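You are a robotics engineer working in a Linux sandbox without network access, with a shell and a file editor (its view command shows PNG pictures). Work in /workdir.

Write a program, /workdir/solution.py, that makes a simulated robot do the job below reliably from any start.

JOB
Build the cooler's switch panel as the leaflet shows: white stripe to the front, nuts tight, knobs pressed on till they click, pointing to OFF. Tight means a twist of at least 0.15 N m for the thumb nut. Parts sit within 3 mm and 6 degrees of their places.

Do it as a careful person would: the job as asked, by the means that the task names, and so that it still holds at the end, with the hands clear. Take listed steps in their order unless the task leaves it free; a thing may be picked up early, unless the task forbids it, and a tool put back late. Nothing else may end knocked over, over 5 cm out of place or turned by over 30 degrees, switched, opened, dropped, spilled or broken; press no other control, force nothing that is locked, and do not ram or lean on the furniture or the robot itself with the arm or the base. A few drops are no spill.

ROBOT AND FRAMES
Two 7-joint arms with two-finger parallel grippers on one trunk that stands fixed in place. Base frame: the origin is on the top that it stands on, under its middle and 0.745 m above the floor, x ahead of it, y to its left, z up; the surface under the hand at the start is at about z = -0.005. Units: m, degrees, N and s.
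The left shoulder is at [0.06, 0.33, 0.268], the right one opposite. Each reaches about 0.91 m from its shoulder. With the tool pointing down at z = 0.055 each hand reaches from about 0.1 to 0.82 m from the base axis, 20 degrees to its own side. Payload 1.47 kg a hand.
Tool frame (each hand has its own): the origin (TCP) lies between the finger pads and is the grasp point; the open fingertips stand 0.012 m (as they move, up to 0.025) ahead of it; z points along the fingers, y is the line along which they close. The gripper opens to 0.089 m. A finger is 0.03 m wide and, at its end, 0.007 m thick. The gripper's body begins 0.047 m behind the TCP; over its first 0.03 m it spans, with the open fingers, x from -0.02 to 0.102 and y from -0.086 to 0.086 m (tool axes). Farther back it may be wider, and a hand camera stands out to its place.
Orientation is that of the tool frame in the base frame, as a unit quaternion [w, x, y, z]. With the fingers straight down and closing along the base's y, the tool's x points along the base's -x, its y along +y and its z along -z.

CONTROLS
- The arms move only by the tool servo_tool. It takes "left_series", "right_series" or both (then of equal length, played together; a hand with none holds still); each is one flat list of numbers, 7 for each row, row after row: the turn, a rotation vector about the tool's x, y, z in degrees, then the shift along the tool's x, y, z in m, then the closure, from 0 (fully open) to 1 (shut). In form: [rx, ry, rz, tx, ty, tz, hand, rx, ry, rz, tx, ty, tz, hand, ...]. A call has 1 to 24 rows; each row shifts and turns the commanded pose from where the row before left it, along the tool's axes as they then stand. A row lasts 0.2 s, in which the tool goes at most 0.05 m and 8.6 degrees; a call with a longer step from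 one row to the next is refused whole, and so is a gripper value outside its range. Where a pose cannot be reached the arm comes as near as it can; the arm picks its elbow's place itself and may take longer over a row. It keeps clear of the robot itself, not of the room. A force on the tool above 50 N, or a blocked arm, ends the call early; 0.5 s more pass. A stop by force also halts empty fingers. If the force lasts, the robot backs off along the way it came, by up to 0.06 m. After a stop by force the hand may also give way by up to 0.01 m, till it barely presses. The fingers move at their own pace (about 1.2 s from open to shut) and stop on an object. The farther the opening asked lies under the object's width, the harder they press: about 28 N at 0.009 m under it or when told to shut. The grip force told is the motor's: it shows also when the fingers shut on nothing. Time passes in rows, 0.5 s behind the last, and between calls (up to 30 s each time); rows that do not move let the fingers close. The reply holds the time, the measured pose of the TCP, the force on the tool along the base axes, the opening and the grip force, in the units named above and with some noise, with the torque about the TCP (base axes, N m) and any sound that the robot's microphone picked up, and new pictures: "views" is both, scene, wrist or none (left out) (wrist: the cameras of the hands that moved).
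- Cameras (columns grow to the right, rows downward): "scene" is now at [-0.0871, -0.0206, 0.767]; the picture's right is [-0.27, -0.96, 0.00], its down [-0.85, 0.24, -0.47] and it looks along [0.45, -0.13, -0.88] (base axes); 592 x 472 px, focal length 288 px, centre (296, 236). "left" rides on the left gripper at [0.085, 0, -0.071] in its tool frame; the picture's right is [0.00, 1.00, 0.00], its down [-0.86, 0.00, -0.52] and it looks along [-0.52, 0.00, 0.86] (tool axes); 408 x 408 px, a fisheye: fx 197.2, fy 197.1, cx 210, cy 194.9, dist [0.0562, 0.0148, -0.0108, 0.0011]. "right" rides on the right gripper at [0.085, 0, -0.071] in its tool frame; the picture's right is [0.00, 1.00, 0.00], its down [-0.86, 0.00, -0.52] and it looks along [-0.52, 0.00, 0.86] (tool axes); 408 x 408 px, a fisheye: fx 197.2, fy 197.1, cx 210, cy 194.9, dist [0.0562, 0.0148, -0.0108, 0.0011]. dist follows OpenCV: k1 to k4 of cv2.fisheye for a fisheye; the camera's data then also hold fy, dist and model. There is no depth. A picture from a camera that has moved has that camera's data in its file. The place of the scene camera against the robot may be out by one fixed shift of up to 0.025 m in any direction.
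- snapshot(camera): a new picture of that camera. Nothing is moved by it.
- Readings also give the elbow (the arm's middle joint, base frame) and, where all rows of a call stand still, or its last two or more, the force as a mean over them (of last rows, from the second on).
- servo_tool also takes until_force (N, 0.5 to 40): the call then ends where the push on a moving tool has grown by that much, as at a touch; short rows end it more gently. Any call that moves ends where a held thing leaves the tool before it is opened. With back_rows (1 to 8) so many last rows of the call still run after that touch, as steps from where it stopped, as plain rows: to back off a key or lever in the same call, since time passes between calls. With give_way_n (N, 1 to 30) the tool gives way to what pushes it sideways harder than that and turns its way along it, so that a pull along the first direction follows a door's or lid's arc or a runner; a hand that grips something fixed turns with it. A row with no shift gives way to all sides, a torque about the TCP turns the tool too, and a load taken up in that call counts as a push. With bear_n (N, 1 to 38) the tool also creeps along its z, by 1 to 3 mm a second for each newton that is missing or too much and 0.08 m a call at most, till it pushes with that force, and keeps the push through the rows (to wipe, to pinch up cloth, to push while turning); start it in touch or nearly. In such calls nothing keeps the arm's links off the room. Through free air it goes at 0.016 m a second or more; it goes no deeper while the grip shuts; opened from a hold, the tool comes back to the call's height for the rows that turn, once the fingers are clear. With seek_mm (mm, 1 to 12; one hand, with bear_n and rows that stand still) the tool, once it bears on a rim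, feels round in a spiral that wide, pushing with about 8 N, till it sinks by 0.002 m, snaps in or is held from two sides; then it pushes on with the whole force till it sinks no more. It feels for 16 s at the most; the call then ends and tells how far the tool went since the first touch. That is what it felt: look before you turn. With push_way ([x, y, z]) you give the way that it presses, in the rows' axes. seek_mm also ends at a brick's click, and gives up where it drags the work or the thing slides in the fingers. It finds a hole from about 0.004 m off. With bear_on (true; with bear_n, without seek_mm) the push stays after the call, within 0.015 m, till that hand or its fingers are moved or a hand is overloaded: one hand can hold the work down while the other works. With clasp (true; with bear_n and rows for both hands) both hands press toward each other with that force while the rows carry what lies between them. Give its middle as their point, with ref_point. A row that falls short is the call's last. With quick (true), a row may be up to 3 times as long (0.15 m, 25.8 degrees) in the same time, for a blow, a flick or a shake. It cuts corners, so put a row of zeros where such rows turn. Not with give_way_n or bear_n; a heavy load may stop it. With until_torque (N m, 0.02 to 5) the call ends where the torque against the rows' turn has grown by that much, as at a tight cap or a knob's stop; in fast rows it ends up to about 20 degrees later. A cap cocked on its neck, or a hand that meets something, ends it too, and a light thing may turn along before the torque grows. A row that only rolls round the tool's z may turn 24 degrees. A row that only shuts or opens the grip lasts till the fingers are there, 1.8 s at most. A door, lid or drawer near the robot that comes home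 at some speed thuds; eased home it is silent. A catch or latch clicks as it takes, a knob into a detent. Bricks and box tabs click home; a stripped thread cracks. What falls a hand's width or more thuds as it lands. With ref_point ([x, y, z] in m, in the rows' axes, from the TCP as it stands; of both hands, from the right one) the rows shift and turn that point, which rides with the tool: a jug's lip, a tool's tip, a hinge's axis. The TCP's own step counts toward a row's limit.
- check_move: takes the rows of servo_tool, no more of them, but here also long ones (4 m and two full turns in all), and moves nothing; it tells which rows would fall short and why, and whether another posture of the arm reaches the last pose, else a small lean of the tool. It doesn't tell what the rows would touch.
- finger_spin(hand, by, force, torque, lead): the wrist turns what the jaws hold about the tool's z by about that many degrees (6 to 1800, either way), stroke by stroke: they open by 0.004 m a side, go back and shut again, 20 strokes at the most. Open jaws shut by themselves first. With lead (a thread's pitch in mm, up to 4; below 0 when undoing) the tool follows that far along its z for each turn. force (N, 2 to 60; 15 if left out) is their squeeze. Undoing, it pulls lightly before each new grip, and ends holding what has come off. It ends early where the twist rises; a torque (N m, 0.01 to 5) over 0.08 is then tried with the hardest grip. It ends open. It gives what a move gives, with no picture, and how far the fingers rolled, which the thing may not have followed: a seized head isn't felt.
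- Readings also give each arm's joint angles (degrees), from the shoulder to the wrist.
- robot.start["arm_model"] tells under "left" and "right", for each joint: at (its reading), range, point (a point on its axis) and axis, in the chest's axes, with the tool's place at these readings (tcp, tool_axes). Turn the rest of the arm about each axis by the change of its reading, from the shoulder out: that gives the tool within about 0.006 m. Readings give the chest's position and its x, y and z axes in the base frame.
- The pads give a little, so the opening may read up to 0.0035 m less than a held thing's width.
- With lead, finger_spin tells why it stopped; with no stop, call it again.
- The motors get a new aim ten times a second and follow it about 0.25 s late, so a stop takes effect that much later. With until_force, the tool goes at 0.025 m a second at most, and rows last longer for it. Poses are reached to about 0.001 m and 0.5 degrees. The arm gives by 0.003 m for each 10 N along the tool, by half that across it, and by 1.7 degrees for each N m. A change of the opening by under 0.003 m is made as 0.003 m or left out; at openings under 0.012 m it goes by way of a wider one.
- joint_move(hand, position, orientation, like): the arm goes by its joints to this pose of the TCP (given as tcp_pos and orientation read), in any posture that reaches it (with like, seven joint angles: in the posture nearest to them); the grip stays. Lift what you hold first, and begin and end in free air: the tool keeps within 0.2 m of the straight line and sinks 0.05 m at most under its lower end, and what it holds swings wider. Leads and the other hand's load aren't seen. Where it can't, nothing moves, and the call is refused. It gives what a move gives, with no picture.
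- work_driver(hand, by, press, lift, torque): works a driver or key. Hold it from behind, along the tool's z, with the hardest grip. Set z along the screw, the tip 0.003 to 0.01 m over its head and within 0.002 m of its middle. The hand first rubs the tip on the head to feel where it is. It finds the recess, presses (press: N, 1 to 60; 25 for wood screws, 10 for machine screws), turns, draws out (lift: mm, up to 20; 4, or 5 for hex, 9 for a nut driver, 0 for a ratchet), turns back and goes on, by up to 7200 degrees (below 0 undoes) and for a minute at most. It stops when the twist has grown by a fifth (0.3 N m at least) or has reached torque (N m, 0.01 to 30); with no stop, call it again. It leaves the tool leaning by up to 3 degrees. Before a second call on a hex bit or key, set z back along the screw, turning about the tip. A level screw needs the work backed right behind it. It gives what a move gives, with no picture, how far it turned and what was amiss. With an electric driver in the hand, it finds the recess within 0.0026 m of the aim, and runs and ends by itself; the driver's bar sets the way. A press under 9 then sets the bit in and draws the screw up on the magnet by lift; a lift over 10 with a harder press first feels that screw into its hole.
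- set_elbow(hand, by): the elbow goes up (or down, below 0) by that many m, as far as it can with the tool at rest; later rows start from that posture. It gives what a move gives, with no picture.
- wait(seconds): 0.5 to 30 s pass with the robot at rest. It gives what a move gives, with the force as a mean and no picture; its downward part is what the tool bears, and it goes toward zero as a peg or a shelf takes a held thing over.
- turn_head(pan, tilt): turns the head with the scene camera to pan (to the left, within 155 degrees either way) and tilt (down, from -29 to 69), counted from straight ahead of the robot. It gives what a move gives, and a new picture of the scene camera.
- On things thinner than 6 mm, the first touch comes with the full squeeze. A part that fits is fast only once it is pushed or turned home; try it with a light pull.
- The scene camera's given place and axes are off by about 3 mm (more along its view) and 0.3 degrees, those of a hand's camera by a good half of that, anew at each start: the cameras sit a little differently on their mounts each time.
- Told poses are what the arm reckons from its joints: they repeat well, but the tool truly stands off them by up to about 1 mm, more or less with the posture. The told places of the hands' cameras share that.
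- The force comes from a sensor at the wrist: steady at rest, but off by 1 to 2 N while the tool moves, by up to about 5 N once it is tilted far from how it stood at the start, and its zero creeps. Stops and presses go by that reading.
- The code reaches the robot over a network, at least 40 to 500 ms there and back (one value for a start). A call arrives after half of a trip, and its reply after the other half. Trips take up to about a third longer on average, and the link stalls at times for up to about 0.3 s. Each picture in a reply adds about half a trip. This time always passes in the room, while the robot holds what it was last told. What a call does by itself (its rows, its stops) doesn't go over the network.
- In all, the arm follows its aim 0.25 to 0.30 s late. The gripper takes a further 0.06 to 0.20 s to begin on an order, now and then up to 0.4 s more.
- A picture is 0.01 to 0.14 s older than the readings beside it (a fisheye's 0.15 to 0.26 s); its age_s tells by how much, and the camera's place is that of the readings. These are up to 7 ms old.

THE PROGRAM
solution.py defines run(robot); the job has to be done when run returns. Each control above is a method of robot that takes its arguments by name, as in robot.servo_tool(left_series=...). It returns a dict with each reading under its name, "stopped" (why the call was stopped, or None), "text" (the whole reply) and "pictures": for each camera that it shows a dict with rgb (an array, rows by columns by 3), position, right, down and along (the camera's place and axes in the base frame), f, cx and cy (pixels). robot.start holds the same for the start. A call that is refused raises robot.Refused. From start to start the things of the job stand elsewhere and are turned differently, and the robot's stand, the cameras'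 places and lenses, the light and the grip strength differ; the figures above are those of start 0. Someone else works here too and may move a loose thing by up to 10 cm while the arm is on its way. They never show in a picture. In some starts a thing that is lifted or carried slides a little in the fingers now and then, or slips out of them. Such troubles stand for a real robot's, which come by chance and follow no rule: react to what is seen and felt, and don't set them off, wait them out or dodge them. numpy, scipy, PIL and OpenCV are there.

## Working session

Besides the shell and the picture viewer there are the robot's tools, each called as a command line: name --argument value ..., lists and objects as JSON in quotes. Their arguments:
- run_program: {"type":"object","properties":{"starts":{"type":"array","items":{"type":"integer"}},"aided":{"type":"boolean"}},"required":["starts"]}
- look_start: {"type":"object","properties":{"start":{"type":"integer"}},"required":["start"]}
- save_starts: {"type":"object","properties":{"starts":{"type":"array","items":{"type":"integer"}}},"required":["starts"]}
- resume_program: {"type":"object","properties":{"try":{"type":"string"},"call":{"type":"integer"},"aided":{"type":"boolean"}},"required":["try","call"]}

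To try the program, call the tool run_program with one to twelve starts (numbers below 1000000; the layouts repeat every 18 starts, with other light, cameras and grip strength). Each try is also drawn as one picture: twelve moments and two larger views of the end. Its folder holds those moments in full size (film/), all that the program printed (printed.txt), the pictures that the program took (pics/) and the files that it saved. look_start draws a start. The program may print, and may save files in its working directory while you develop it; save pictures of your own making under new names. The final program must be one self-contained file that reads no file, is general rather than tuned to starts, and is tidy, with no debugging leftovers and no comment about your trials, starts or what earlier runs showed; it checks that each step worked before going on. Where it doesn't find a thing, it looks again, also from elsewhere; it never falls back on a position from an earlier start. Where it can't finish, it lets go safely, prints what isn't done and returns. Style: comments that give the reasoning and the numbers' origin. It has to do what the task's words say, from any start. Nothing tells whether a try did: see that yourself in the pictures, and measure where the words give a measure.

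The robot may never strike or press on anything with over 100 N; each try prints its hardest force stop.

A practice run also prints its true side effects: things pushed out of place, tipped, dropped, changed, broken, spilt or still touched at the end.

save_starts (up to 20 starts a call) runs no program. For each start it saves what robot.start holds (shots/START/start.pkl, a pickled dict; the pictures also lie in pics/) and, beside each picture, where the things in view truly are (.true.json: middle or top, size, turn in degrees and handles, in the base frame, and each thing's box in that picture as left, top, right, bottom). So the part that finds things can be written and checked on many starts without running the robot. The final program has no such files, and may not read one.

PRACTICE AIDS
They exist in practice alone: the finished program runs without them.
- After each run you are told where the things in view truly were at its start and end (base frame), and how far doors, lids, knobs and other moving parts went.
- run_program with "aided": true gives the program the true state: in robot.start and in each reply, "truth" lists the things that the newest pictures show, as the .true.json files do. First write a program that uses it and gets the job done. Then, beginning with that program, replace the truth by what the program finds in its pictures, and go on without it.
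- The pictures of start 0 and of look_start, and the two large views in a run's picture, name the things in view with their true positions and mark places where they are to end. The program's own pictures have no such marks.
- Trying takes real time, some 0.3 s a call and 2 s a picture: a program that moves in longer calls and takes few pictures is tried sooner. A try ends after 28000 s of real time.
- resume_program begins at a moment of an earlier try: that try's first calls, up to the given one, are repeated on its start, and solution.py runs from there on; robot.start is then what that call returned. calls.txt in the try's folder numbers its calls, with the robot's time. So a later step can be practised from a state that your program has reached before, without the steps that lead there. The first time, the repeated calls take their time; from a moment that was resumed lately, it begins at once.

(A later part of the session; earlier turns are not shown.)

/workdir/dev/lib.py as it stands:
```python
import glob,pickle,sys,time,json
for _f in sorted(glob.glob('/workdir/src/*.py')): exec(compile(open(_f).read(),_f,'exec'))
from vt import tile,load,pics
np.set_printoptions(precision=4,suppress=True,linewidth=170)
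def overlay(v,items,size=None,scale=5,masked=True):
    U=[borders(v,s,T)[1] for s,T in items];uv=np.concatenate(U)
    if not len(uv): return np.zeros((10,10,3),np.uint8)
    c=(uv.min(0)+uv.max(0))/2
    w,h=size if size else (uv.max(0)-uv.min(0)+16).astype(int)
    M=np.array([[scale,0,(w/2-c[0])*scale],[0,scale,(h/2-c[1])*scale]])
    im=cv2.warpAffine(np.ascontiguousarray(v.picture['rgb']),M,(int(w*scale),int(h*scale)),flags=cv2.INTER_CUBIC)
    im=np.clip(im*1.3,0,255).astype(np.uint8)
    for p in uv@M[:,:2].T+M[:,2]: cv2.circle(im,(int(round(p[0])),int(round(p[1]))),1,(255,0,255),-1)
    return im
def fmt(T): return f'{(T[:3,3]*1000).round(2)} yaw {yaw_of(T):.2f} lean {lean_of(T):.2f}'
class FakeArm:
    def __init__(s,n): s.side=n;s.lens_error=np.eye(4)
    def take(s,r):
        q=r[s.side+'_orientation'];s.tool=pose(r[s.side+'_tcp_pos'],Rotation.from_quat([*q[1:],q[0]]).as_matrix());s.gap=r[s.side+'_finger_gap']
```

```bash
cd /workdir && cat src/d_vision.py
```

```text
# ----------------------------------------------------------------------------
# Pictures
# ----------------------------------------------------------------------------

def camera_of(picture):
    axes = np.c_[picture['right'], picture['down'], picture['along']]
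    return pose(picture['position'], Rotation.from_matrix(axes).as_matrix())


def sample(image, uv):
    uv = np.asarray(uv, np.float32)
    return cv2.remap(image, uv[..., 0], uv[..., 1], cv2.INTER_CUBIC, borderMode=cv2.BORDER_REPLICATE)


class View:
    """One picture, with its camera's pose and with what stood in its way at the time."""

    def __init__(self, picture, told, arm, screens=(), neighbours=(), centres=np.zeros((0, 3)), radii=np.zeros(0)):
        self.picture, self.told, self.arm = picture, told, arm
        self.screens, self.neighbours, self.centres, self.radii = screens, neighbours, centres, radii
        self._rgb = None

    @property
    def rgb(self):
        if self._rgb is None:
            self._rgb = cv2.GaussianBlur(np.asarray(self.picture['rgb'], np.float32), (0, 0), 0.6)
        return self._rgb

    @property
    def camera(self):
        return self.told @ self.arm.lens_error if self.arm else self.told

    @property
    def eye(self):
        return self.camera[:3, 3]

    def pixels(self, local):
        """Pixels of points that are given in the camera's own frame."""
        p = self.picture
        radius = norm(local[..., :2]) + 1e-12
        if p.get('model') == 'fisheye':
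            angle = np.minimum(np.arctan2(radius, local[..., 2]), 1.5)
            scale = angle * np.polyval([*p['dist'][::-1], 1], angle ** 2) / radius
        else:
            scale = 1 / np.maximum(local[..., 2], 1e-3)
        # The told centre counts from the first pixel's corner, OpenCV from its middle.
        return local[..., :2] * scale[..., None] * [p['f'], p.get('fy', p['f'])] + [p['cx'] - 0.5, p['cy'] - 0.5]

    def project(self, points):
        return self.pixels(apply(inverse(self.camera), points))

    def around(self, subject):
        """The low things that may stand before or behind a shape, the subject."""
        return [thing for thing in self.neighbours
                if subject not in (None, STUD, SHAFT, thing.shape) and thing.pose is not None]

    def backdrop(self, points, subject):
        """The colour labels along the rays through some points, if the subject were not there."""
        labels, nearest = np.zeros(len(points), int), np.full(len(points), np.inf)
        for thing in self.around(subject):
            label, share = thing.cast(self.eye, points)
            labels, nearest = np.where(share < nearest, label, labels), np.minimum(share, nearest)
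        return labels

    def frames(self, points):
        """Whether points fall within the picture."""
        uv, size = self.project(points), np.array(np.shape(self.picture['rgb'])[1::-1])
        ok = ((uv > 4) & (uv < size - 5)).all(-1)
        if self.arm:
            # The fisheye's corners are black and the gripper fills its lowest quarter.
            ok &= (norm(uv - size / 2) < 205) & (uv[..., 1] < self.picture['cy'] + 100)
        return ok

    def shows(self, points, subject=None, grow=1.5 * MM):
        """Whether points, which may be those of a subject, are in plain view."""
        ok, eye = self.frames(points), self.eye
        for screen in (*self.screens, *self.around(subject)):
            if screen.pose is not None and screen.shape is not subject:
                ok[ok] = screen.cast(eye, points[ok], grow)[1] >= 1
        rays, balls = points[ok] - eye, self.centres - eye
        along = np.clip(unit(rays) @ balls.T, 0, None)
        ok[ok] = ~((norm(balls) ** 2 - along ** 2 < (self.radii + grow) ** 2) & (along < norm(rays)[:, None])).any(1)
        return ok

    def colours_near(self, point, subject):
        """The bare bench's usual colour within 0.1 m of a point, and each label's tint as it looks there."""
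        around = point + np.mgrid[-0.1:0.1:16j, -0.1:0.1:16j, 0:1].reshape(3, -1).T
        label = np.where(self.shows(around, subject), self.backdrop(around, subject), -1)
        rgb = sample(self.rgb, self.project(around)[None])[0]
        bench, tints = np.maximum(np.median(rgb[label == 0] if (label == 0).any() else rgb, 0), 1), TINTS.copy()
        for k in np.flatnonzero(np.bincount(label[label > 0]) >= 8):
            tints[k] = tint(np.median(rgb[label == k], 0), bench)
        return bench, tints


# ----------------------------------------------------------------------------
# Finding: pictures are laid together into a chart of the bench from above
# ----------------------------------------------------------------------------

def tint(rgb, bench):
    """Colours against the bench's, as lightness and two hues.  Shade only changes the first."""
    r, g, b = np.moveaxis(np.log((np.maximum(rgb, 0) / bench + 0.2) / 1.2), -1, 0)
    return np.stack([(r + g + b) / 3, r - g, (r + g) / 2 - b], -1).astype(np.float32)


TINTS = tint(PALETTE, PALETTE[0])


def blurred(image, width):
    return cv2.GaussianBlur(np.asarray(image, np.float32), (0, 0), width)


class Chart:
    """A level slice through the things on the bench, in which all views agree on them."""
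    CELL = 3 * MM

    def __init__(self, views, height, centre=(0.3, 0.0), span=(0.66, 1.08)):
        rows, columns = (2 * np.array(span) / (4 * self.CELL)).astype(int)
        self.corner = np.array([centre[0] - span[0], centre[1] - span[1], height])
        size = (4 * columns, 4 * rows)
        coarse = self.points(np.stack(np.mgrid[:rows, :columns], -1) * 4 + 1.5)
        total, self.weight = np.zeros((*size[::-1], 3), np.float32), np.full(size[::-1], 1e-9, np.float32)
        for view in views:
            shown = view.shows(coarse.reshape(-1, 3), grow=8 * MM).reshape(rows, columns)
            if shown.sum() < 30:
                continue
            sharpness = shown * (view.picture['f'] * (view.eye[2] - height) / norm(coarse - view.eye) ** 2) ** 2
            rgb = sample(view.rgb, cv2.resize(view.project(coarse), size))
            tints = tint(rgb, cv2.resize(self.bench_colour(rgb[2::4, 2::4], sharpness), size))
            weight = cv2.resize(sharpness, size, interpolation=cv2.INTER_NEAREST)
            total += tints * weight[..., None]
            self.weight += weight
        self.tints = total / self.weight[..., None]

    @staticmethod
    def bench_colour(rgb, weight):
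        """The bare bench's colour all over one view: the commonest colour, with its soft shadows."""
        logs = np.log(np.maximum(rgb, 0) + 10)

        def like(colour):
            off = logs - colour
            return (np.abs(off.mean(-1)) < 0.25) & (np.ptp(off, axis=-1) < 0.09) & (weight > 0)

        seen = logs[weight > 0]
        bare = max((like(c) for c in seen[::len(seen) // 25]), key=lambda mask: weight[mask].sum())
        usual = np.median(rgb[bare], 0)
        bare = like(np.log(usual + 10))[..., None] * np.ones(3)
        return (blurred(rgb * bare, 2.5) + 0.01 * usual) / (blurred(bare, 2.5) + 0.01) + 1e-3

    def points(self, cells):
        return self.corner + np.insert(np.asarray(cells, float), 2, 0, -1) * self.CELL

    def read(self, layer, points):
        cells = np.rint((points - self.corner)[..., :2] / self.CELL).astype(int)
        cells = np.clip(cells, 0, np.array(self.weight.shape) - 1)
        return layer[cells[..., 0], cells[..., 1]]

    def likeness(self, shape, yaw=0.0, rim=3):
        """For each cell, how like the shape with a rim of bare bench it looks there (1 at best)."""
        n = int(norm(np.maximum(-shape.low, shape.high)[:2]) / self.CELL) + rim + 1
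        grid = (self.points(np.stack(np.mgrid[-n:n + 1, -n:n + 1], -1)) - self.corner) @ turn(2, yaw)
        inside = ((grid >= shape.low) & (grid <= shape.high)).all(-1)
        label = np.zeros(inside.shape, int)
        label[inside] = shape.cast(20 * UP, grid[inside])[0]
        window = cv2.dilate(np.float32(label > 0), cv2.getStructuringElement(cv2.MORPH_ELLIPSE, (2 * rim + 1,) * 2))
        window = (window / window.sum())[..., None]
        pattern = blurred(TINTS[label], 0.8)
        mean = (pattern * window).sum((0, 1))

        def slide(image, kernel):
            return sum(cv2.filter2D(image[..., c], -1, kernel[..., c], borderType=cv2.BORDER_CONSTANT)
                       for c in range(kernel.shape[-1]))

        # Lin's concordance: 0 on any plain surface, and 1 only where the colours themselves agree.
        shared, plain = slide(self.tints, window * pattern), slide(self.tints, window * mean)
        power = slide((self.tints ** 2).sum(-1, keepdims=True), window) + (window * pattern ** 2).sum()
        return 2 * (shared - plain) / (power - 2 * plain)

    def find(self, shape, yaws, where=True, rim=3):
        """The likeness and the pose of a shape where it fits best."""
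        found = []
        for yaw in yaws:
            _, best, _, cell = cv2.minMaxLoc(self.likeness(shape, yaw, rim) * where)
            found.append((best, pose(self.points(cell[::-1]), yaw=yaw)))
        return max(found, key=first)


# ----------------------------------------------------------------------------
# Measuring: fit a shape's outline to the edges in one or more pictures
# ----------------------------------------------------------------------------

def borders(view, shape, at):
    """Outline points where one colour meets another: points, pixels, normals, both labels."""
    eye = apply(inverse(at), view.eye)
    points, tangents = shape.outline(eye)
    pixel = norm(points - eye)[:, None] / view.picture['f']
    across = unit(np.cross(tangents, points - eye)) * pixel
    # Both colours have to be over a pixel wide, or blur would merge two edges.
    probes = np.concatenate([points + s * across for s in (-1.2, -0.1, 0.1, 1.2)])
    label = shape.lit(eye, probes, at[2, :3])[0]
    label[label == 0] = view.backdrop(apply(at, probes[label == 0]), shape)
    label = label.reshape(4, -1)
    keep = (label[0] == label[1]) & (label[1] != label[2]) & (label[2] == label[3])
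    keep &= (label != LABELS.index('any')).all(0)
    keep[keep] = view.shows(apply(at, points[keep]), shape)
    points, tangents, across = points[keep], tangents[keep], across[keep]
    uv, ahead, beside = view.project(apply(at, np.array([points, points + tangents * 1e-4, points + across])))
    normal = unit(ahead - uv)[:, ::-1] * [1, -1]
    normal *= np.sign(((beside - uv) * normal).sum(1))[:, None]
    return points, uv, normal, label[1, keep], label[2, keep]


def contrast(step, before, after):
    """How strongly colour steps (points x samples x 3) go the way their labels promise."""
    promised = PALETTE[after] - PALETTE[before]
    signed = np.einsum('nkc,nc->nk', step, unit(promised))
    # Between like colours the light decides which side is brighter.
    return np.where(norm(promised)[:, None] > 60, signed, np.abs(step.sum(-1)) / np.sqrt(3))


def match(view, shape, at, reach):
    """Seeks each border point's edge within reach pixels: points, normals, pixels, weights."""
    points, uv, normal, before, after = borders(view, shape, at)
    if not len(points):
        return points, normal, uv, np.zeros(0)
    offsets = np.arange(-reach - 1, reach + 1.01, 0.5)
    profile = sample(view.rgb, uv[:, None] + offsets[:, None] * normal[:, None])
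    slope = contrast(profile[:, 2:] - profile[:, :-2], before, after)
    left, mid, right = slope[:, :-2], slope[:, 1:-1], slope[:, 2:]
    peak = (mid >= left) & (mid > right) & (mid > 0)
    best = (peak * mid * np.exp(-(offsets[2:-2] / reach) ** 2)).argmax(1)
    left, mid, right, peak = (a[np.arange(len(best)), best] for a in (left, mid, right, peak))
    found = offsets[2:-2][best] + peak * 0.25 * (left - right) / np.minimum(left - 2 * mid + right, -1e-6)
    # Grain gives slopes of about 3 grey levels a pixel.
    weight = peak * np.clip((mid - 3) / 9, 0, 1)
    return points, normal, uv + found[:, None] * normal, weight


def misfit(view, matched, at, camera=None):
    points, normal, found, _ = matched
    local = apply(inverse(view.camera if camera is None else camera) @ at, points)
    return ((view.pixels(local) - found) * normal).sum(1)


def solve(residual, weight, spread, width):
    """One robust Gauss-Newton step; spread is each unknown's prior scatter (0 keeps it fixed)."""
    spread = np.asarray(spread, float)
    x, free = np.zeros(len(spread)), np.flatnonzero(spread)
    r0 = residual(x)
    slope = np.stack([(residual(1e-5 * np.eye(len(x))[i]) - r0) / 1e-5 for i in free], 1)
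    for _ in range(5):
        weighted = slope.T * weight / (1 + ((r0 + slope @ x[free]) / width) ** 2) ** 2
        x[free] = -np.linalg.solve(weighted @ slope + np.diag(spread[free] ** -2), weighted @ r0)
    return x


ON_BENCH = (0.01, 0.01, 0, 0, 0, 0.3)
LEVEL = (0.01, 0.01, 0.01, 0, 0, 0.3)
FREE = (0.01, 0.01, 0.01, 0.2, 0.2, 0.2)


def refine(views, shape, at, spread=ON_BENCH, reaches=(5, 3, 2, 2)):
    """The pose near at that fits best, and the share of the outline that is found there."""
    quality = 0.0
    for reach in reaches:
        matched = [match(v, shape, at, reach) for v in views]
        weight = np.concatenate([m[3] for m in matched])
        if weight.sum() < 6:
            return at, 0.0

        def residual(x):
            return np.concatenate([misfit(v, m, nudged(at, x)) for v, m in zip(views, matched)])

        x = solve(residual, weight, spread, reach / 2)
        quality = np.mean(np.sqrt(weight) * (np.abs(residual(x)) < 0.9))
        at = nudged(at, x)
    return at, quality


def find_leaflet(views, chassis):
    """The leaflet's pose: the place behind the chassis where its outline lies on the most edges."""
    u = np.linspace(0.04, 0.96, 12)[:, None]
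    corners = np.array([[x, 0, z] for x, z in ((-0.21, 0), (0.21, 0), (0.21, LEAFLET.high[2]), (-0.21, LEAFLET.high[2]))])
    rim = np.concatenate([a + u * (b - a) for a, b in zip(corners, np.roll(corners, -1, 0))])
    inward = np.repeat([UP, [-1, 0, 0], -UP, [1, 0, 0]], len(u), 0) * 8 * MM
    places = apply(chassis, np.mgrid[-0.25:0.25:0.01, 0.1:0.34:0.01, 0:1].reshape(3, -1).T)
    found = []
    for yaw in yaw_of(chassis) + np.arange(-18, 18.1, 3):
        frame = pose(yaw=yaw) @ LEAFLET_LEAN
        score = 0
        for view in views:
            inner, outer = (sample(view.rgb, view.project(places[:, None] + apply(frame, rim + s * inward))) for s in (1, -1))
            # The median along each side leaves out a hand that hangs before it.
            step = np.median(np.log((np.abs(inner) + 20) / (np.abs(outer) + 20)).reshape(len(places), 4, -1, 3), 2)
            score = score + np.minimum(norm(step), 0.25).sum(1)
        found += [(score[i], shifted(frame, places[i])) for i in np.argsort(-score)[:3]]
    found.sort(key=lambda f: -f[0])
    return max((refine(views, LEAFLET_FACE, at, reaches=(6, 4, 3, 2)) for _, at in found[:6]), key=lambda f: f[1])


def calibrate(views, arms, shape, at):
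    """Finds how each hand camera really sits on its mount, and with that where the thing is.

    Views of the thing from all sides tell how a camera is turned, its own fingers tell where it is.
    """
    own = [View(dict(arm.picture, rgb=np.mean([v.picture['rgb'] for v in views if v.arm is arm], 0)), arm.mount, arm)
           for arm in arms]
    for reach in (8, 5, 3, 2, 1.5):
        near = [match(v, PADS, np.eye(4), reach) for v in own]
        far = [match(v, shape, at, min(reach, 3)) for v in views]

        def residual(x):
            lens = {arm: nudged(arm.lens_error, step) for arm, step in zip(arms, x[6:].reshape(-1, 6))}
            places = [np.eye(4)] * len(own) + [nudged(at, x[:6])] * len(views)
            return np.concatenate([misfit(v, m, p, v.told @ lens[v.arm]) for v, m, p in zip(own + views, near + far, places)])

        weight = np.concatenate([3 * m[3] for m in near] + [m[3] for m in far])
        x = solve(residual, weight, LEVEL + (0.002, 0.002, 0.002, 0.003, 0.003, 0.003) * len(arms), reach / 2)
        at = nudged(at, x[:6])
        for arm, step in zip(arms, x[6:].reshape(-1, 6)):
            arm.lens_error = nudged(arm.lens_error, step)
    note('lens', *[np.r_[a.lens_error[:3, 3] * 1000, cv2.Rodrigues(a.lens_error[:3, :3])[0].ravel() * 57.3].round(2) for a in arms], at)  #D
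    return at


def sketch(view, shape, at, points):
    """What rays through some points would meet of a shape on the bare bench: labels, places, tints."""
    eye, back = view.eye, inverse(at)
    label, share = shape.lit(apply(back, eye), apply(back, points), at[2, :3])
    bare = label == 0
    floor = apply(at, shape.rims()[0])[:, 2].min() + 2 * MM
    share[bare] = (eye[2] - floor) / np.maximum(eye[2] - points[bare, 2], MM)
    ends, tints = eye + (points - eye) * share[:, None], TINTS[label]
    # A thing shades the bench around its foot.
    tints[bare, 0] = -0.25 * np.exp(-shape.distance(apply(back, ends[bare])) / 0.012)
    return label, ends, tints


def aim(views, shape, poses, span):
    """Shifts each of some poses at one place to where it explains the colours best: gains, poses."""
    cell, inner = shape.size / 12, 18
    outer = inner + int(span / cell) + 1
    steps = np.stack(np.mgrid[-outer:outer + 1, -outer:outer + 1, 0:1], -1)[:, :, 0] * cell
    grid = apply(poses[0], shape.middle) + steps
    core = grid[outer - inner:outer + inner + 1, outer - inner:outer + inner + 1]
    gains = np.zeros((len(poses), *[2 * (outer - inner) + 1] * 2))
    for view in views:
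        bench, usual = view.colours_near(grid[outer, outer], shape)
        seen = tint(sample(view.rgb, view.project(grid)), bench)
        behind = usual[view.backdrop(grid.reshape(-1, 3), shape)].reshape(grid.shape)
        # The gain is the drop in squared error.  Gloss and blur leave the colours at about 0.7 of their strength.
        layers = np.dstack([2 * seen, np.full(grid.shape[:2], -0.7), ((0.7 * behind - 2 * seen) * behind).sum(-1)])
        layers *= view.shows(grid.reshape(-1, 3), shape).reshape(*grid.shape[:2], 1)
        for gain, at in zip(gains, poses):
            label, _, tints = sketch(view, shape, at, core.reshape(-1, 3))
            patterns = np.c_[tints, (tints ** 2).sum(1), label > 0].reshape(*core.shape[:2], 5)
            gain += sum(cv2.matchTemplate(np.float32(layers[..., k]), np.float32(patterns[..., k]), cv2.TM_CCORR)
                        for k in range(5))
    shifts = steps[inner:-inner, inner:-inner].reshape(-1, 3)
    return gains.max((1, 2)), [shifted(at, shifts[gain.argmax()]) for gain, at in zip(gains, poses)]


def colours_about(view, shape, at, points):
    """Labels, promised tints, the backdrop's labels and seen colours along rays through points of a shape's frame."""
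    label, ends, tints = sketch(view, shape, at, apply(at, points))
    # The ground is taken 3 mm higher, or what the shape lies on would count as hiding it.
    shown, behind = view.shows(ends + np.outer(label == 0, 3 * MM * UP), shape), view.backdrop(ends, shape)
    return label[shown] % len(LABELS), tints[shown], behind[shown], sample(view.rgb, view.project(ends)[None])[0][shown]


def surroundings(shape):
    """Points scattered through the shape's box and 12 mm around it."""
    rim = np.array([12, 12, 0]) * MM
    return np.random.default_rng(0).uniform(shape.low - rim, shape.high + rim, (500, 3))


def resemblance(views, shape, at):
    """How well the shape at a pose explains what the views show beyond the backdrop (1 at best)."""
    samples = []
    for view in views:
        label, promised, behind, rgb = colours_about(view, shape, at, surroundings(shape))
        bare = label == 0
        if min(bare.sum(), (~bare).sum()) > 8:
            bench, usual = view.colours_near(apply(at, shape.middle), shape)
            seen, promised = tint(rgb, bench) - usual[behind], promised - usual[behind] * ~bare[:, None]
            # The hand's own shadow darkens a thing and its surroundings alike.
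            seen[:, 0] -= np.clip(np.median((seen - promised)[bare, 0]), -0.15, 0.15)
            samples.append((seen, promised, np.where(bare, 1 - bare.mean(), bare.mean())))
    if not samples:
        return 0.0
    a, b, w = map(np.concatenate, zip(*samples))
    plain = (w @ a) @ (w @ b) / w.sum()
    return 2 * (w @ (a * b).sum(1) - plain) / (w @ (a * a + b * b).sum(1) - 2 * plain)


def coloured_mark(colour, otherwise, views, shape, at):
    """Roughly how many pixels say that the shape's solids of one colour are where the pose puts them.

    Pixels that show the colour that would be there otherwise count against; hidden ones don't count.
    """
    k, total = np.flatnonzero(shape.label == LABELS.index(colour)), 0.0
    spread = np.random.default_rng(0).uniform(-0.7, 0.7, (40, 1, 3))
    points = (shape.centre[k] + spread * shape.half[k]).reshape(-1, 3)
    plain = LABELS.index(otherwise)
    promised = tint(PALETTE[shape.label[k[0]]], PALETTE[plain])
    way = promised * [0.3, 1, 1]  # Lightness counts less than hue, or a shadow would pass for brass.
    for view in views:
        label, _, _, rgb = colours_about(view, shape, at, np.concatenate([points, surroundings(shape)]))
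        if (label == plain).sum() > 10:
            found = tint(rgb[label == shape.label[k[0]]], np.maximum(np.median(rgb[label == plain], 0), 1))
            scale = view.picture['f'] / norm(view.eye - at[:3, 3]) * MM
            total += np.clip(found @ way / (promised @ way) - 0.2, -0.2, 1).sum() * scale ** 2
    return total


def lightness(view, points):
    return np.log(np.abs(sample(view.rgb, view.project(points))).mean(-1) + 10)


def lettering(views, shape, at):
    """Evidence that the capacitor's large print is where the pose puts it: high on its long sides."""
    total = 0.0
    for view in views:
        facing = unit(apply(inverse(at), view.eye))[0]
        band = np.moveaxis(np.mgrid[:1, -10:10.1:0.5, 12:18][:, 0], 0, -1) * MM
        band = apply(at, band + np.sign(facing) * shape.high * [1, 0, 0])
        if abs(facing) > 0.25 and view.shows(band[::20, ::2].reshape(-1, 3), shape).all():
            # Along the band, print makes the lightness vary by a tenth, and grain by a fiftieth.
            total += abs(facing) * (lightness(view, band).std(0).mean() - 0.04)
    return total


def long_words(views, shape, at):
    """Evidence that the face plate's front is where the pose puts it.

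    The white stripe is hidden from above and may be in deep shade.  Over it stand
    PUMP and SWING, which reach 12 mm to each side, where OFF at the back reaches 7.
    """
    total = 0.0
    for view, x in itertools.product(views, (-72, 72)):
        spots = [[(x + s * d, -24.5, 26) for s in (1, -1) for d in row] for row in ((9, 10.5), (20, 23))]
        spots = apply(at, np.array(spots) * MM)
        if view.shows(spots.reshape(-1, 3), shape).all():
            ends, bare = lightness(view, spots).mean(1)
            total += (ends - bare - 0.2) / norm(view.eye - spots[0, 0]) ** 2
    return total


def shows_through(view, shape, at):
    """Whether the top of a lamp or fuse holder is seen in its hole in the face plate.

    In its own colour it is at least 1.6 times as bright as the plate, and an empty hole half as bright.
    """
    rings = apply(at, shape.high * UP + np.multiply.outer([3 * MM, 13 * MM], HEXAGON))
    top, plate = np.median(sample(view.rgb, view.project(rings)), 1)[:, PALETTE[shape.label[0]].argmax()]
    return top > 0.85 * plate


def cradle_filled(views, shape, at):
    """Whether the capacitor's place looks bluer than the cream deck around it.

    The grey capacitor is bluer by about 0.08, or by 0 in a burnt-out picture; the bare cradle is yellower by 0.03.
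    """
    hues = []
    for view in views:
        label, _, behind, rgb = colours_about(view, shape, at, surroundings(shape))
        own, deck = rgb[label > 0], rgb[(label == 0) & (behind == LABELS.index('cream'))]
        if min(len(own), len(deck)) > 20:
            hues.append(tint(np.median(own, 0), np.percentile(deck, 75, 0))[2])
    return bool(hues) and np.mean(hues) < 0.015


def pointer_error(views, shape, at):
    """Degrees by which a knob's red bar is turned against a pose: the way in which its red pixels spread."""
    grid, errors = np.mgrid[-6:6.1:0.25, 1:20.1:0.25, 17.8:18].reshape(3, -1).T * MM, []
    for view in views:
        if view.shows(apply(at, grid[::40]), shape, 0).all():
            rgb = sample(view.rgb, view.project(apply(at, grid))[None])[0]
            red = tint(rgb, np.maximum(np.median(rgb, 0), 1))[:, 1]
            # The bar is redder than the knob by about 0.7, grain by 0.05.
            if red.max() > 0.15:
                (xx, xy), (_, yy) = np.cov(grid[:, :2].T, aweights=np.clip(red - 0.4 * red.max(), 0, None))
                errors.append(np.degrees(np.arctan2(-2 * xy, yy - xx)) / 2)
    return np.mean(errors or [0])
```

```bash
cd /workdir && cat dev/kp.py; echo ------; cat dev/rp.py; echo ------; cat dev/t53.py; echo -----; cat dev/t54.py; echo ----; cat dev/t70.py; ls runs | cut -d_ -f1 | uniq -c | tr '\n' ' '; du -sh runs; df -h /workdir | tail -1
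```

```text
from rp import *
SH={p.name:p.shape for p in all_parts()};SH.update(chassis=CHASSIS,mast=MAST,pillar=PILLAR,footplate=FOOTPLATE)
BODY=[(n,pose(s*[1,1,0])) for n in ('footplate','pillar') for s in SHOULDER.values()]+[('mast',pose())]
PT={p.name:p for p in all_parts()}
for k in PT: PT[k].shape=SH[k]
TW={p.name:p.shape for p in all_parts()}
def keeps(d):
    L,K=both(d)
    for k in K:
        k['views']=[View(v['picture'],v['camera'],FakeArm('x'),[Thing(n,SH.get(n) or Shape(*[('hole',*x[1:]) for x in s]),p) for n,s,p in v['screens']],[Thing(n,TW[n] if n==k['part'] and p is not None and (k['tag']=='search' or norm((p-k.get('prior',k['at']))[:3,3])>0.015) else SH[n],p) for n,p in v['neighbours']+(BODY if v['neighbours'] and v['neighbours'][-1][0]!='mast' else [])],v['centres'],v['radii']) for v in k['views']]
        c,a,r=[l for l in L[:k['call']] if l[0]=='servo_tool'][-1];k['side']='left' if 'left_series' in a else 'right';A=FakeArm(k['side']);A.take(r);k['tool']=A.tool;k['reply']=r
    return L,K
def crop(v,P,s=3,n=300):
    uv=v.project(P);M=np.array([[s,0,n/2-uv[0]*s],[0,s,n/2-uv[1]*s]]);return cv2.warpAffine(np.ascontiguousarray(v.picture['rgb']),M,(n,n),flags=cv2.INTER_CUBIC),M
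def drawn(v,shape,T,s=3,n=300):
    im,M=crop(v,apply(T,shape.middle),s,n)
    for q in borders(v,shape,T)[1]@M[:,:2].T+M[:,2]: cv2.circle(im,tuple(np.rint(q).astype(int)),1,(255,0,255),-1)
    return im
def true_at(L,call,name,near=None):
    for l in L[:call][::-1]:
        c=[t for t in truths([l]) if t['name']==name]
        if c: return min(c,key=lambda t:norm(t['centre']-near) if near is not None else 0)
------
from lib import *
import lib
lib.note=lambda *a:None
class R:
    def __init__(s,start): s.start=start
def both(d):
    L=pickle.load(open(glob.glob(f'/workdir/runs/{d}')[-1]+'/log.pkl','rb'));return L if isinstance(L,tuple) else (L,[])
def logof(d): return both(d)[0]
def truths(L):
    out=[]
    for _,_,r in L:
        for t in r.get('truth',[]):
            if not any(t['name']==o['name'] and norm(np.array(t['centre'])-o['centre'])<0.005 for o in out): out.append(t)
    for t in out:
        T=pose([*t['centre'][:2],t['foot_top_z'][0]],yaw=t['yaw'])
        if 'switch' in t['name']: T=T@pose([0,-0.004,0])
        if 'chassis' in t['name']: T=T@pose([0,0,-0.006])
        t['T']=T
    return out
def replay(n):
    L=logof(f'01[01]_start{n}');rb=R(L[0][2]);room=Room(rb);first_look(rb,room)
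    views=[room.view(a.picture,a) for a in room.arms]
    for _,k,r in L[1:]:
        for a in room.arms: a.read(r)
        for a in room.arms:
            if a.side in r.get('pictures',{}): views.append(room.view(r['pictures'][a.side],a))
    return room,views,truths(L),L
ALL=[0,1,2,3,5,6,7,8,9,10,11,13,14,15,16,17]
if __name__=='__main__':
    E=[]
    for n in ALL:
        L=logof(f'01[01]_start{n}')
        for c,k,r in L:
            if c=='joint_move':
                s=k['hand'];q=np.array(r[s+'_joint angles']);d=norm(ball_centres(s,q)-ball_centres(s,np.array(k['like']))).max();E.append((d,norm(np.array(r[s+'_tcp_pos'])-k['position'])))
                if d>0.015: print(n,np.round(k['like']),np.round(q-k['like']),round(d,3))
    print(np.percentile(E,[50,90,100],axis=0))
    room,views,tr,L=replay(7)
    tile([v.picture['rgb'] for v in views],4,'/tmp/a.png')

import re
lib.true_of=lambda *a:""
def replay2(d):
    L=logof(d);n=int(re.search(r'#(\d+)\] chassis',open(f'/workdir/runs/{d}/notes.txt').read())[1]);tr=truths(L[:n+12]);L=L[:n]
    rb=R(L[0][2]);heads=[r for c,k,r in L if c=='turn_head'];rb.turn_head=lambda **k:heads.pop(0);room=Room(rb);first_look(rb,room)
    views=[room.view(a.picture,a) for a in room.arms]
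    for _,k,r in L[1:]:
        if 'left_tcp_pos' not in r: continue
        for a in room.arms: a.read(r)
        for a in room.arms:
            if a.side in r.get('pictures',{}): views.append(room.view(r['pictures'][a.side],a))
    return room,views,tr,L
def room_at(d,call):
    room,views,tr,_=replay2(d);measure_bench(room,views);L=logof(d)
    r=next(r for _,_,r in L[:call][::-1] if 'left_tcp_pos' in r)
    for a in room.arms: a.read(r)
    return room,L
------
from kp import *
import re
ims=[]
for d in sorted(glob.glob('/workdir/runs/'+sys.argv[1])):
    L,K=keeps(d.split('/')[-1]);N=[(int(m[1]),m[2]) for l in open(d+'/notes.txt') for m in [re.match(r'\[\d+/\d+#(\d+)\] (.*)',l)] if m]
    for i,(c,t) in enumerate(N):
        if not t.startswith('LETGO'): continue
        name=t[6:t.index(' <')];rest=N[i+1:];j=next((j for j,(_,u) in enumerate(rest) if u.startswith('sits')),None);seg=rest[:j]
        f=next((u for _,u in seg if u.startswith('found')),'');m=re.search(r'(\S+) <.* l(\S+)> (T.*)',f)
        print(d[-2:],c,name[:6],'OK ' if j is not None else 'BAD',sum(u.startswith('PLAN') for _,u in seg),m and (m[1][:4],m[2],m[3]))
-----
from kp import *
# usage: run:call ...  shows the first search after each call, about the true part, with the found pose drawn
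ims=[]
for a in sys.argv[1:]:
    d,c=a.split(':');L,K=keeps(d);k=next(k for k in K if k['call']>int(c) and k['tag'] in('search','measure'))
    t=true_at(L,k['call'],k['part'],k['at'][:3,3]);P=np.array(t['centre'])
    V=sorted([v for v in k['views'] if v.shows(P[None]+0.01*UP)[0]] or k['views'],key=lambda v:norm(v.eye-P))
    for v in (V[0],V[min(1,len(V)-1)]):
        im=crop(v,P,(0.7 if 'plate' in k['part'] else 2.2)*norm(v.eye-P)/0.2,190)[0];cv2.putText(im,a[-6:],(2,12),0,0.4,(255,255,0));ims.append(im)
tile(ims,8,'/tmp/a.png')
----
from kp import *
p=PT['capacitor'];p.dropped=True;res=[]
for d in sorted(glob.glob('/workdir/runs/02[1-4]_*')):
    d=d.split('/')[-1];L,K=keeps(d)
    for k in K:
        if k['tag']=='measure' and k['part']=='capacitor':
            t=true_at(L,k['call'],'capacitor');V=k['views'];rough=k['prior']
            if norm(t['centre']-apply(rough,p.shape.middle))>0.02 or t['foot_top_z'][0]>0.003 or t['tilt']%90: continue
            spot = np.append(apply(rough, p.shape.middle)[:2], p.foot(rough))
            fits=[p.fit(V,p.lying(spot,r),ON_BENCH) for r in [np.eye(3)]+p.falls[:2]]
            E=[p.evidence(V,p.oriented(V,a)) for s,a in fits];h=t['foot_top_z'][1]-t['foot_top_z'][0]
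            tr=int(np.argmin(np.abs(np.array([0.021,0.035,0.017])-h)));S=np.array([s for s,a in fits]);res.append((tr,S,np.array(E)))
print(np.bincount([r[0] for r in res]))
for w in (0,1,2,4):
    m=np.array([(S+w*E)[tr]-np.delete(S+w*E,tr).max() for tr,S,E in res]);print(w,(m<0).sum(),np.sort(m)[:10].round(2),[res[i][0] for i in np.argsort(m)[:10]])
      1 002       1 003       1 004       1 005       1 006       1 007       1 008       1 009       4 010      12 011       4 012      12 013       4 014       2 017       2 018      12 019      12 020      12 021      12 022      12 023       8 024       4 025 8.0G	runs
/dev/vda        252G  9.7G   72G  12% /
```

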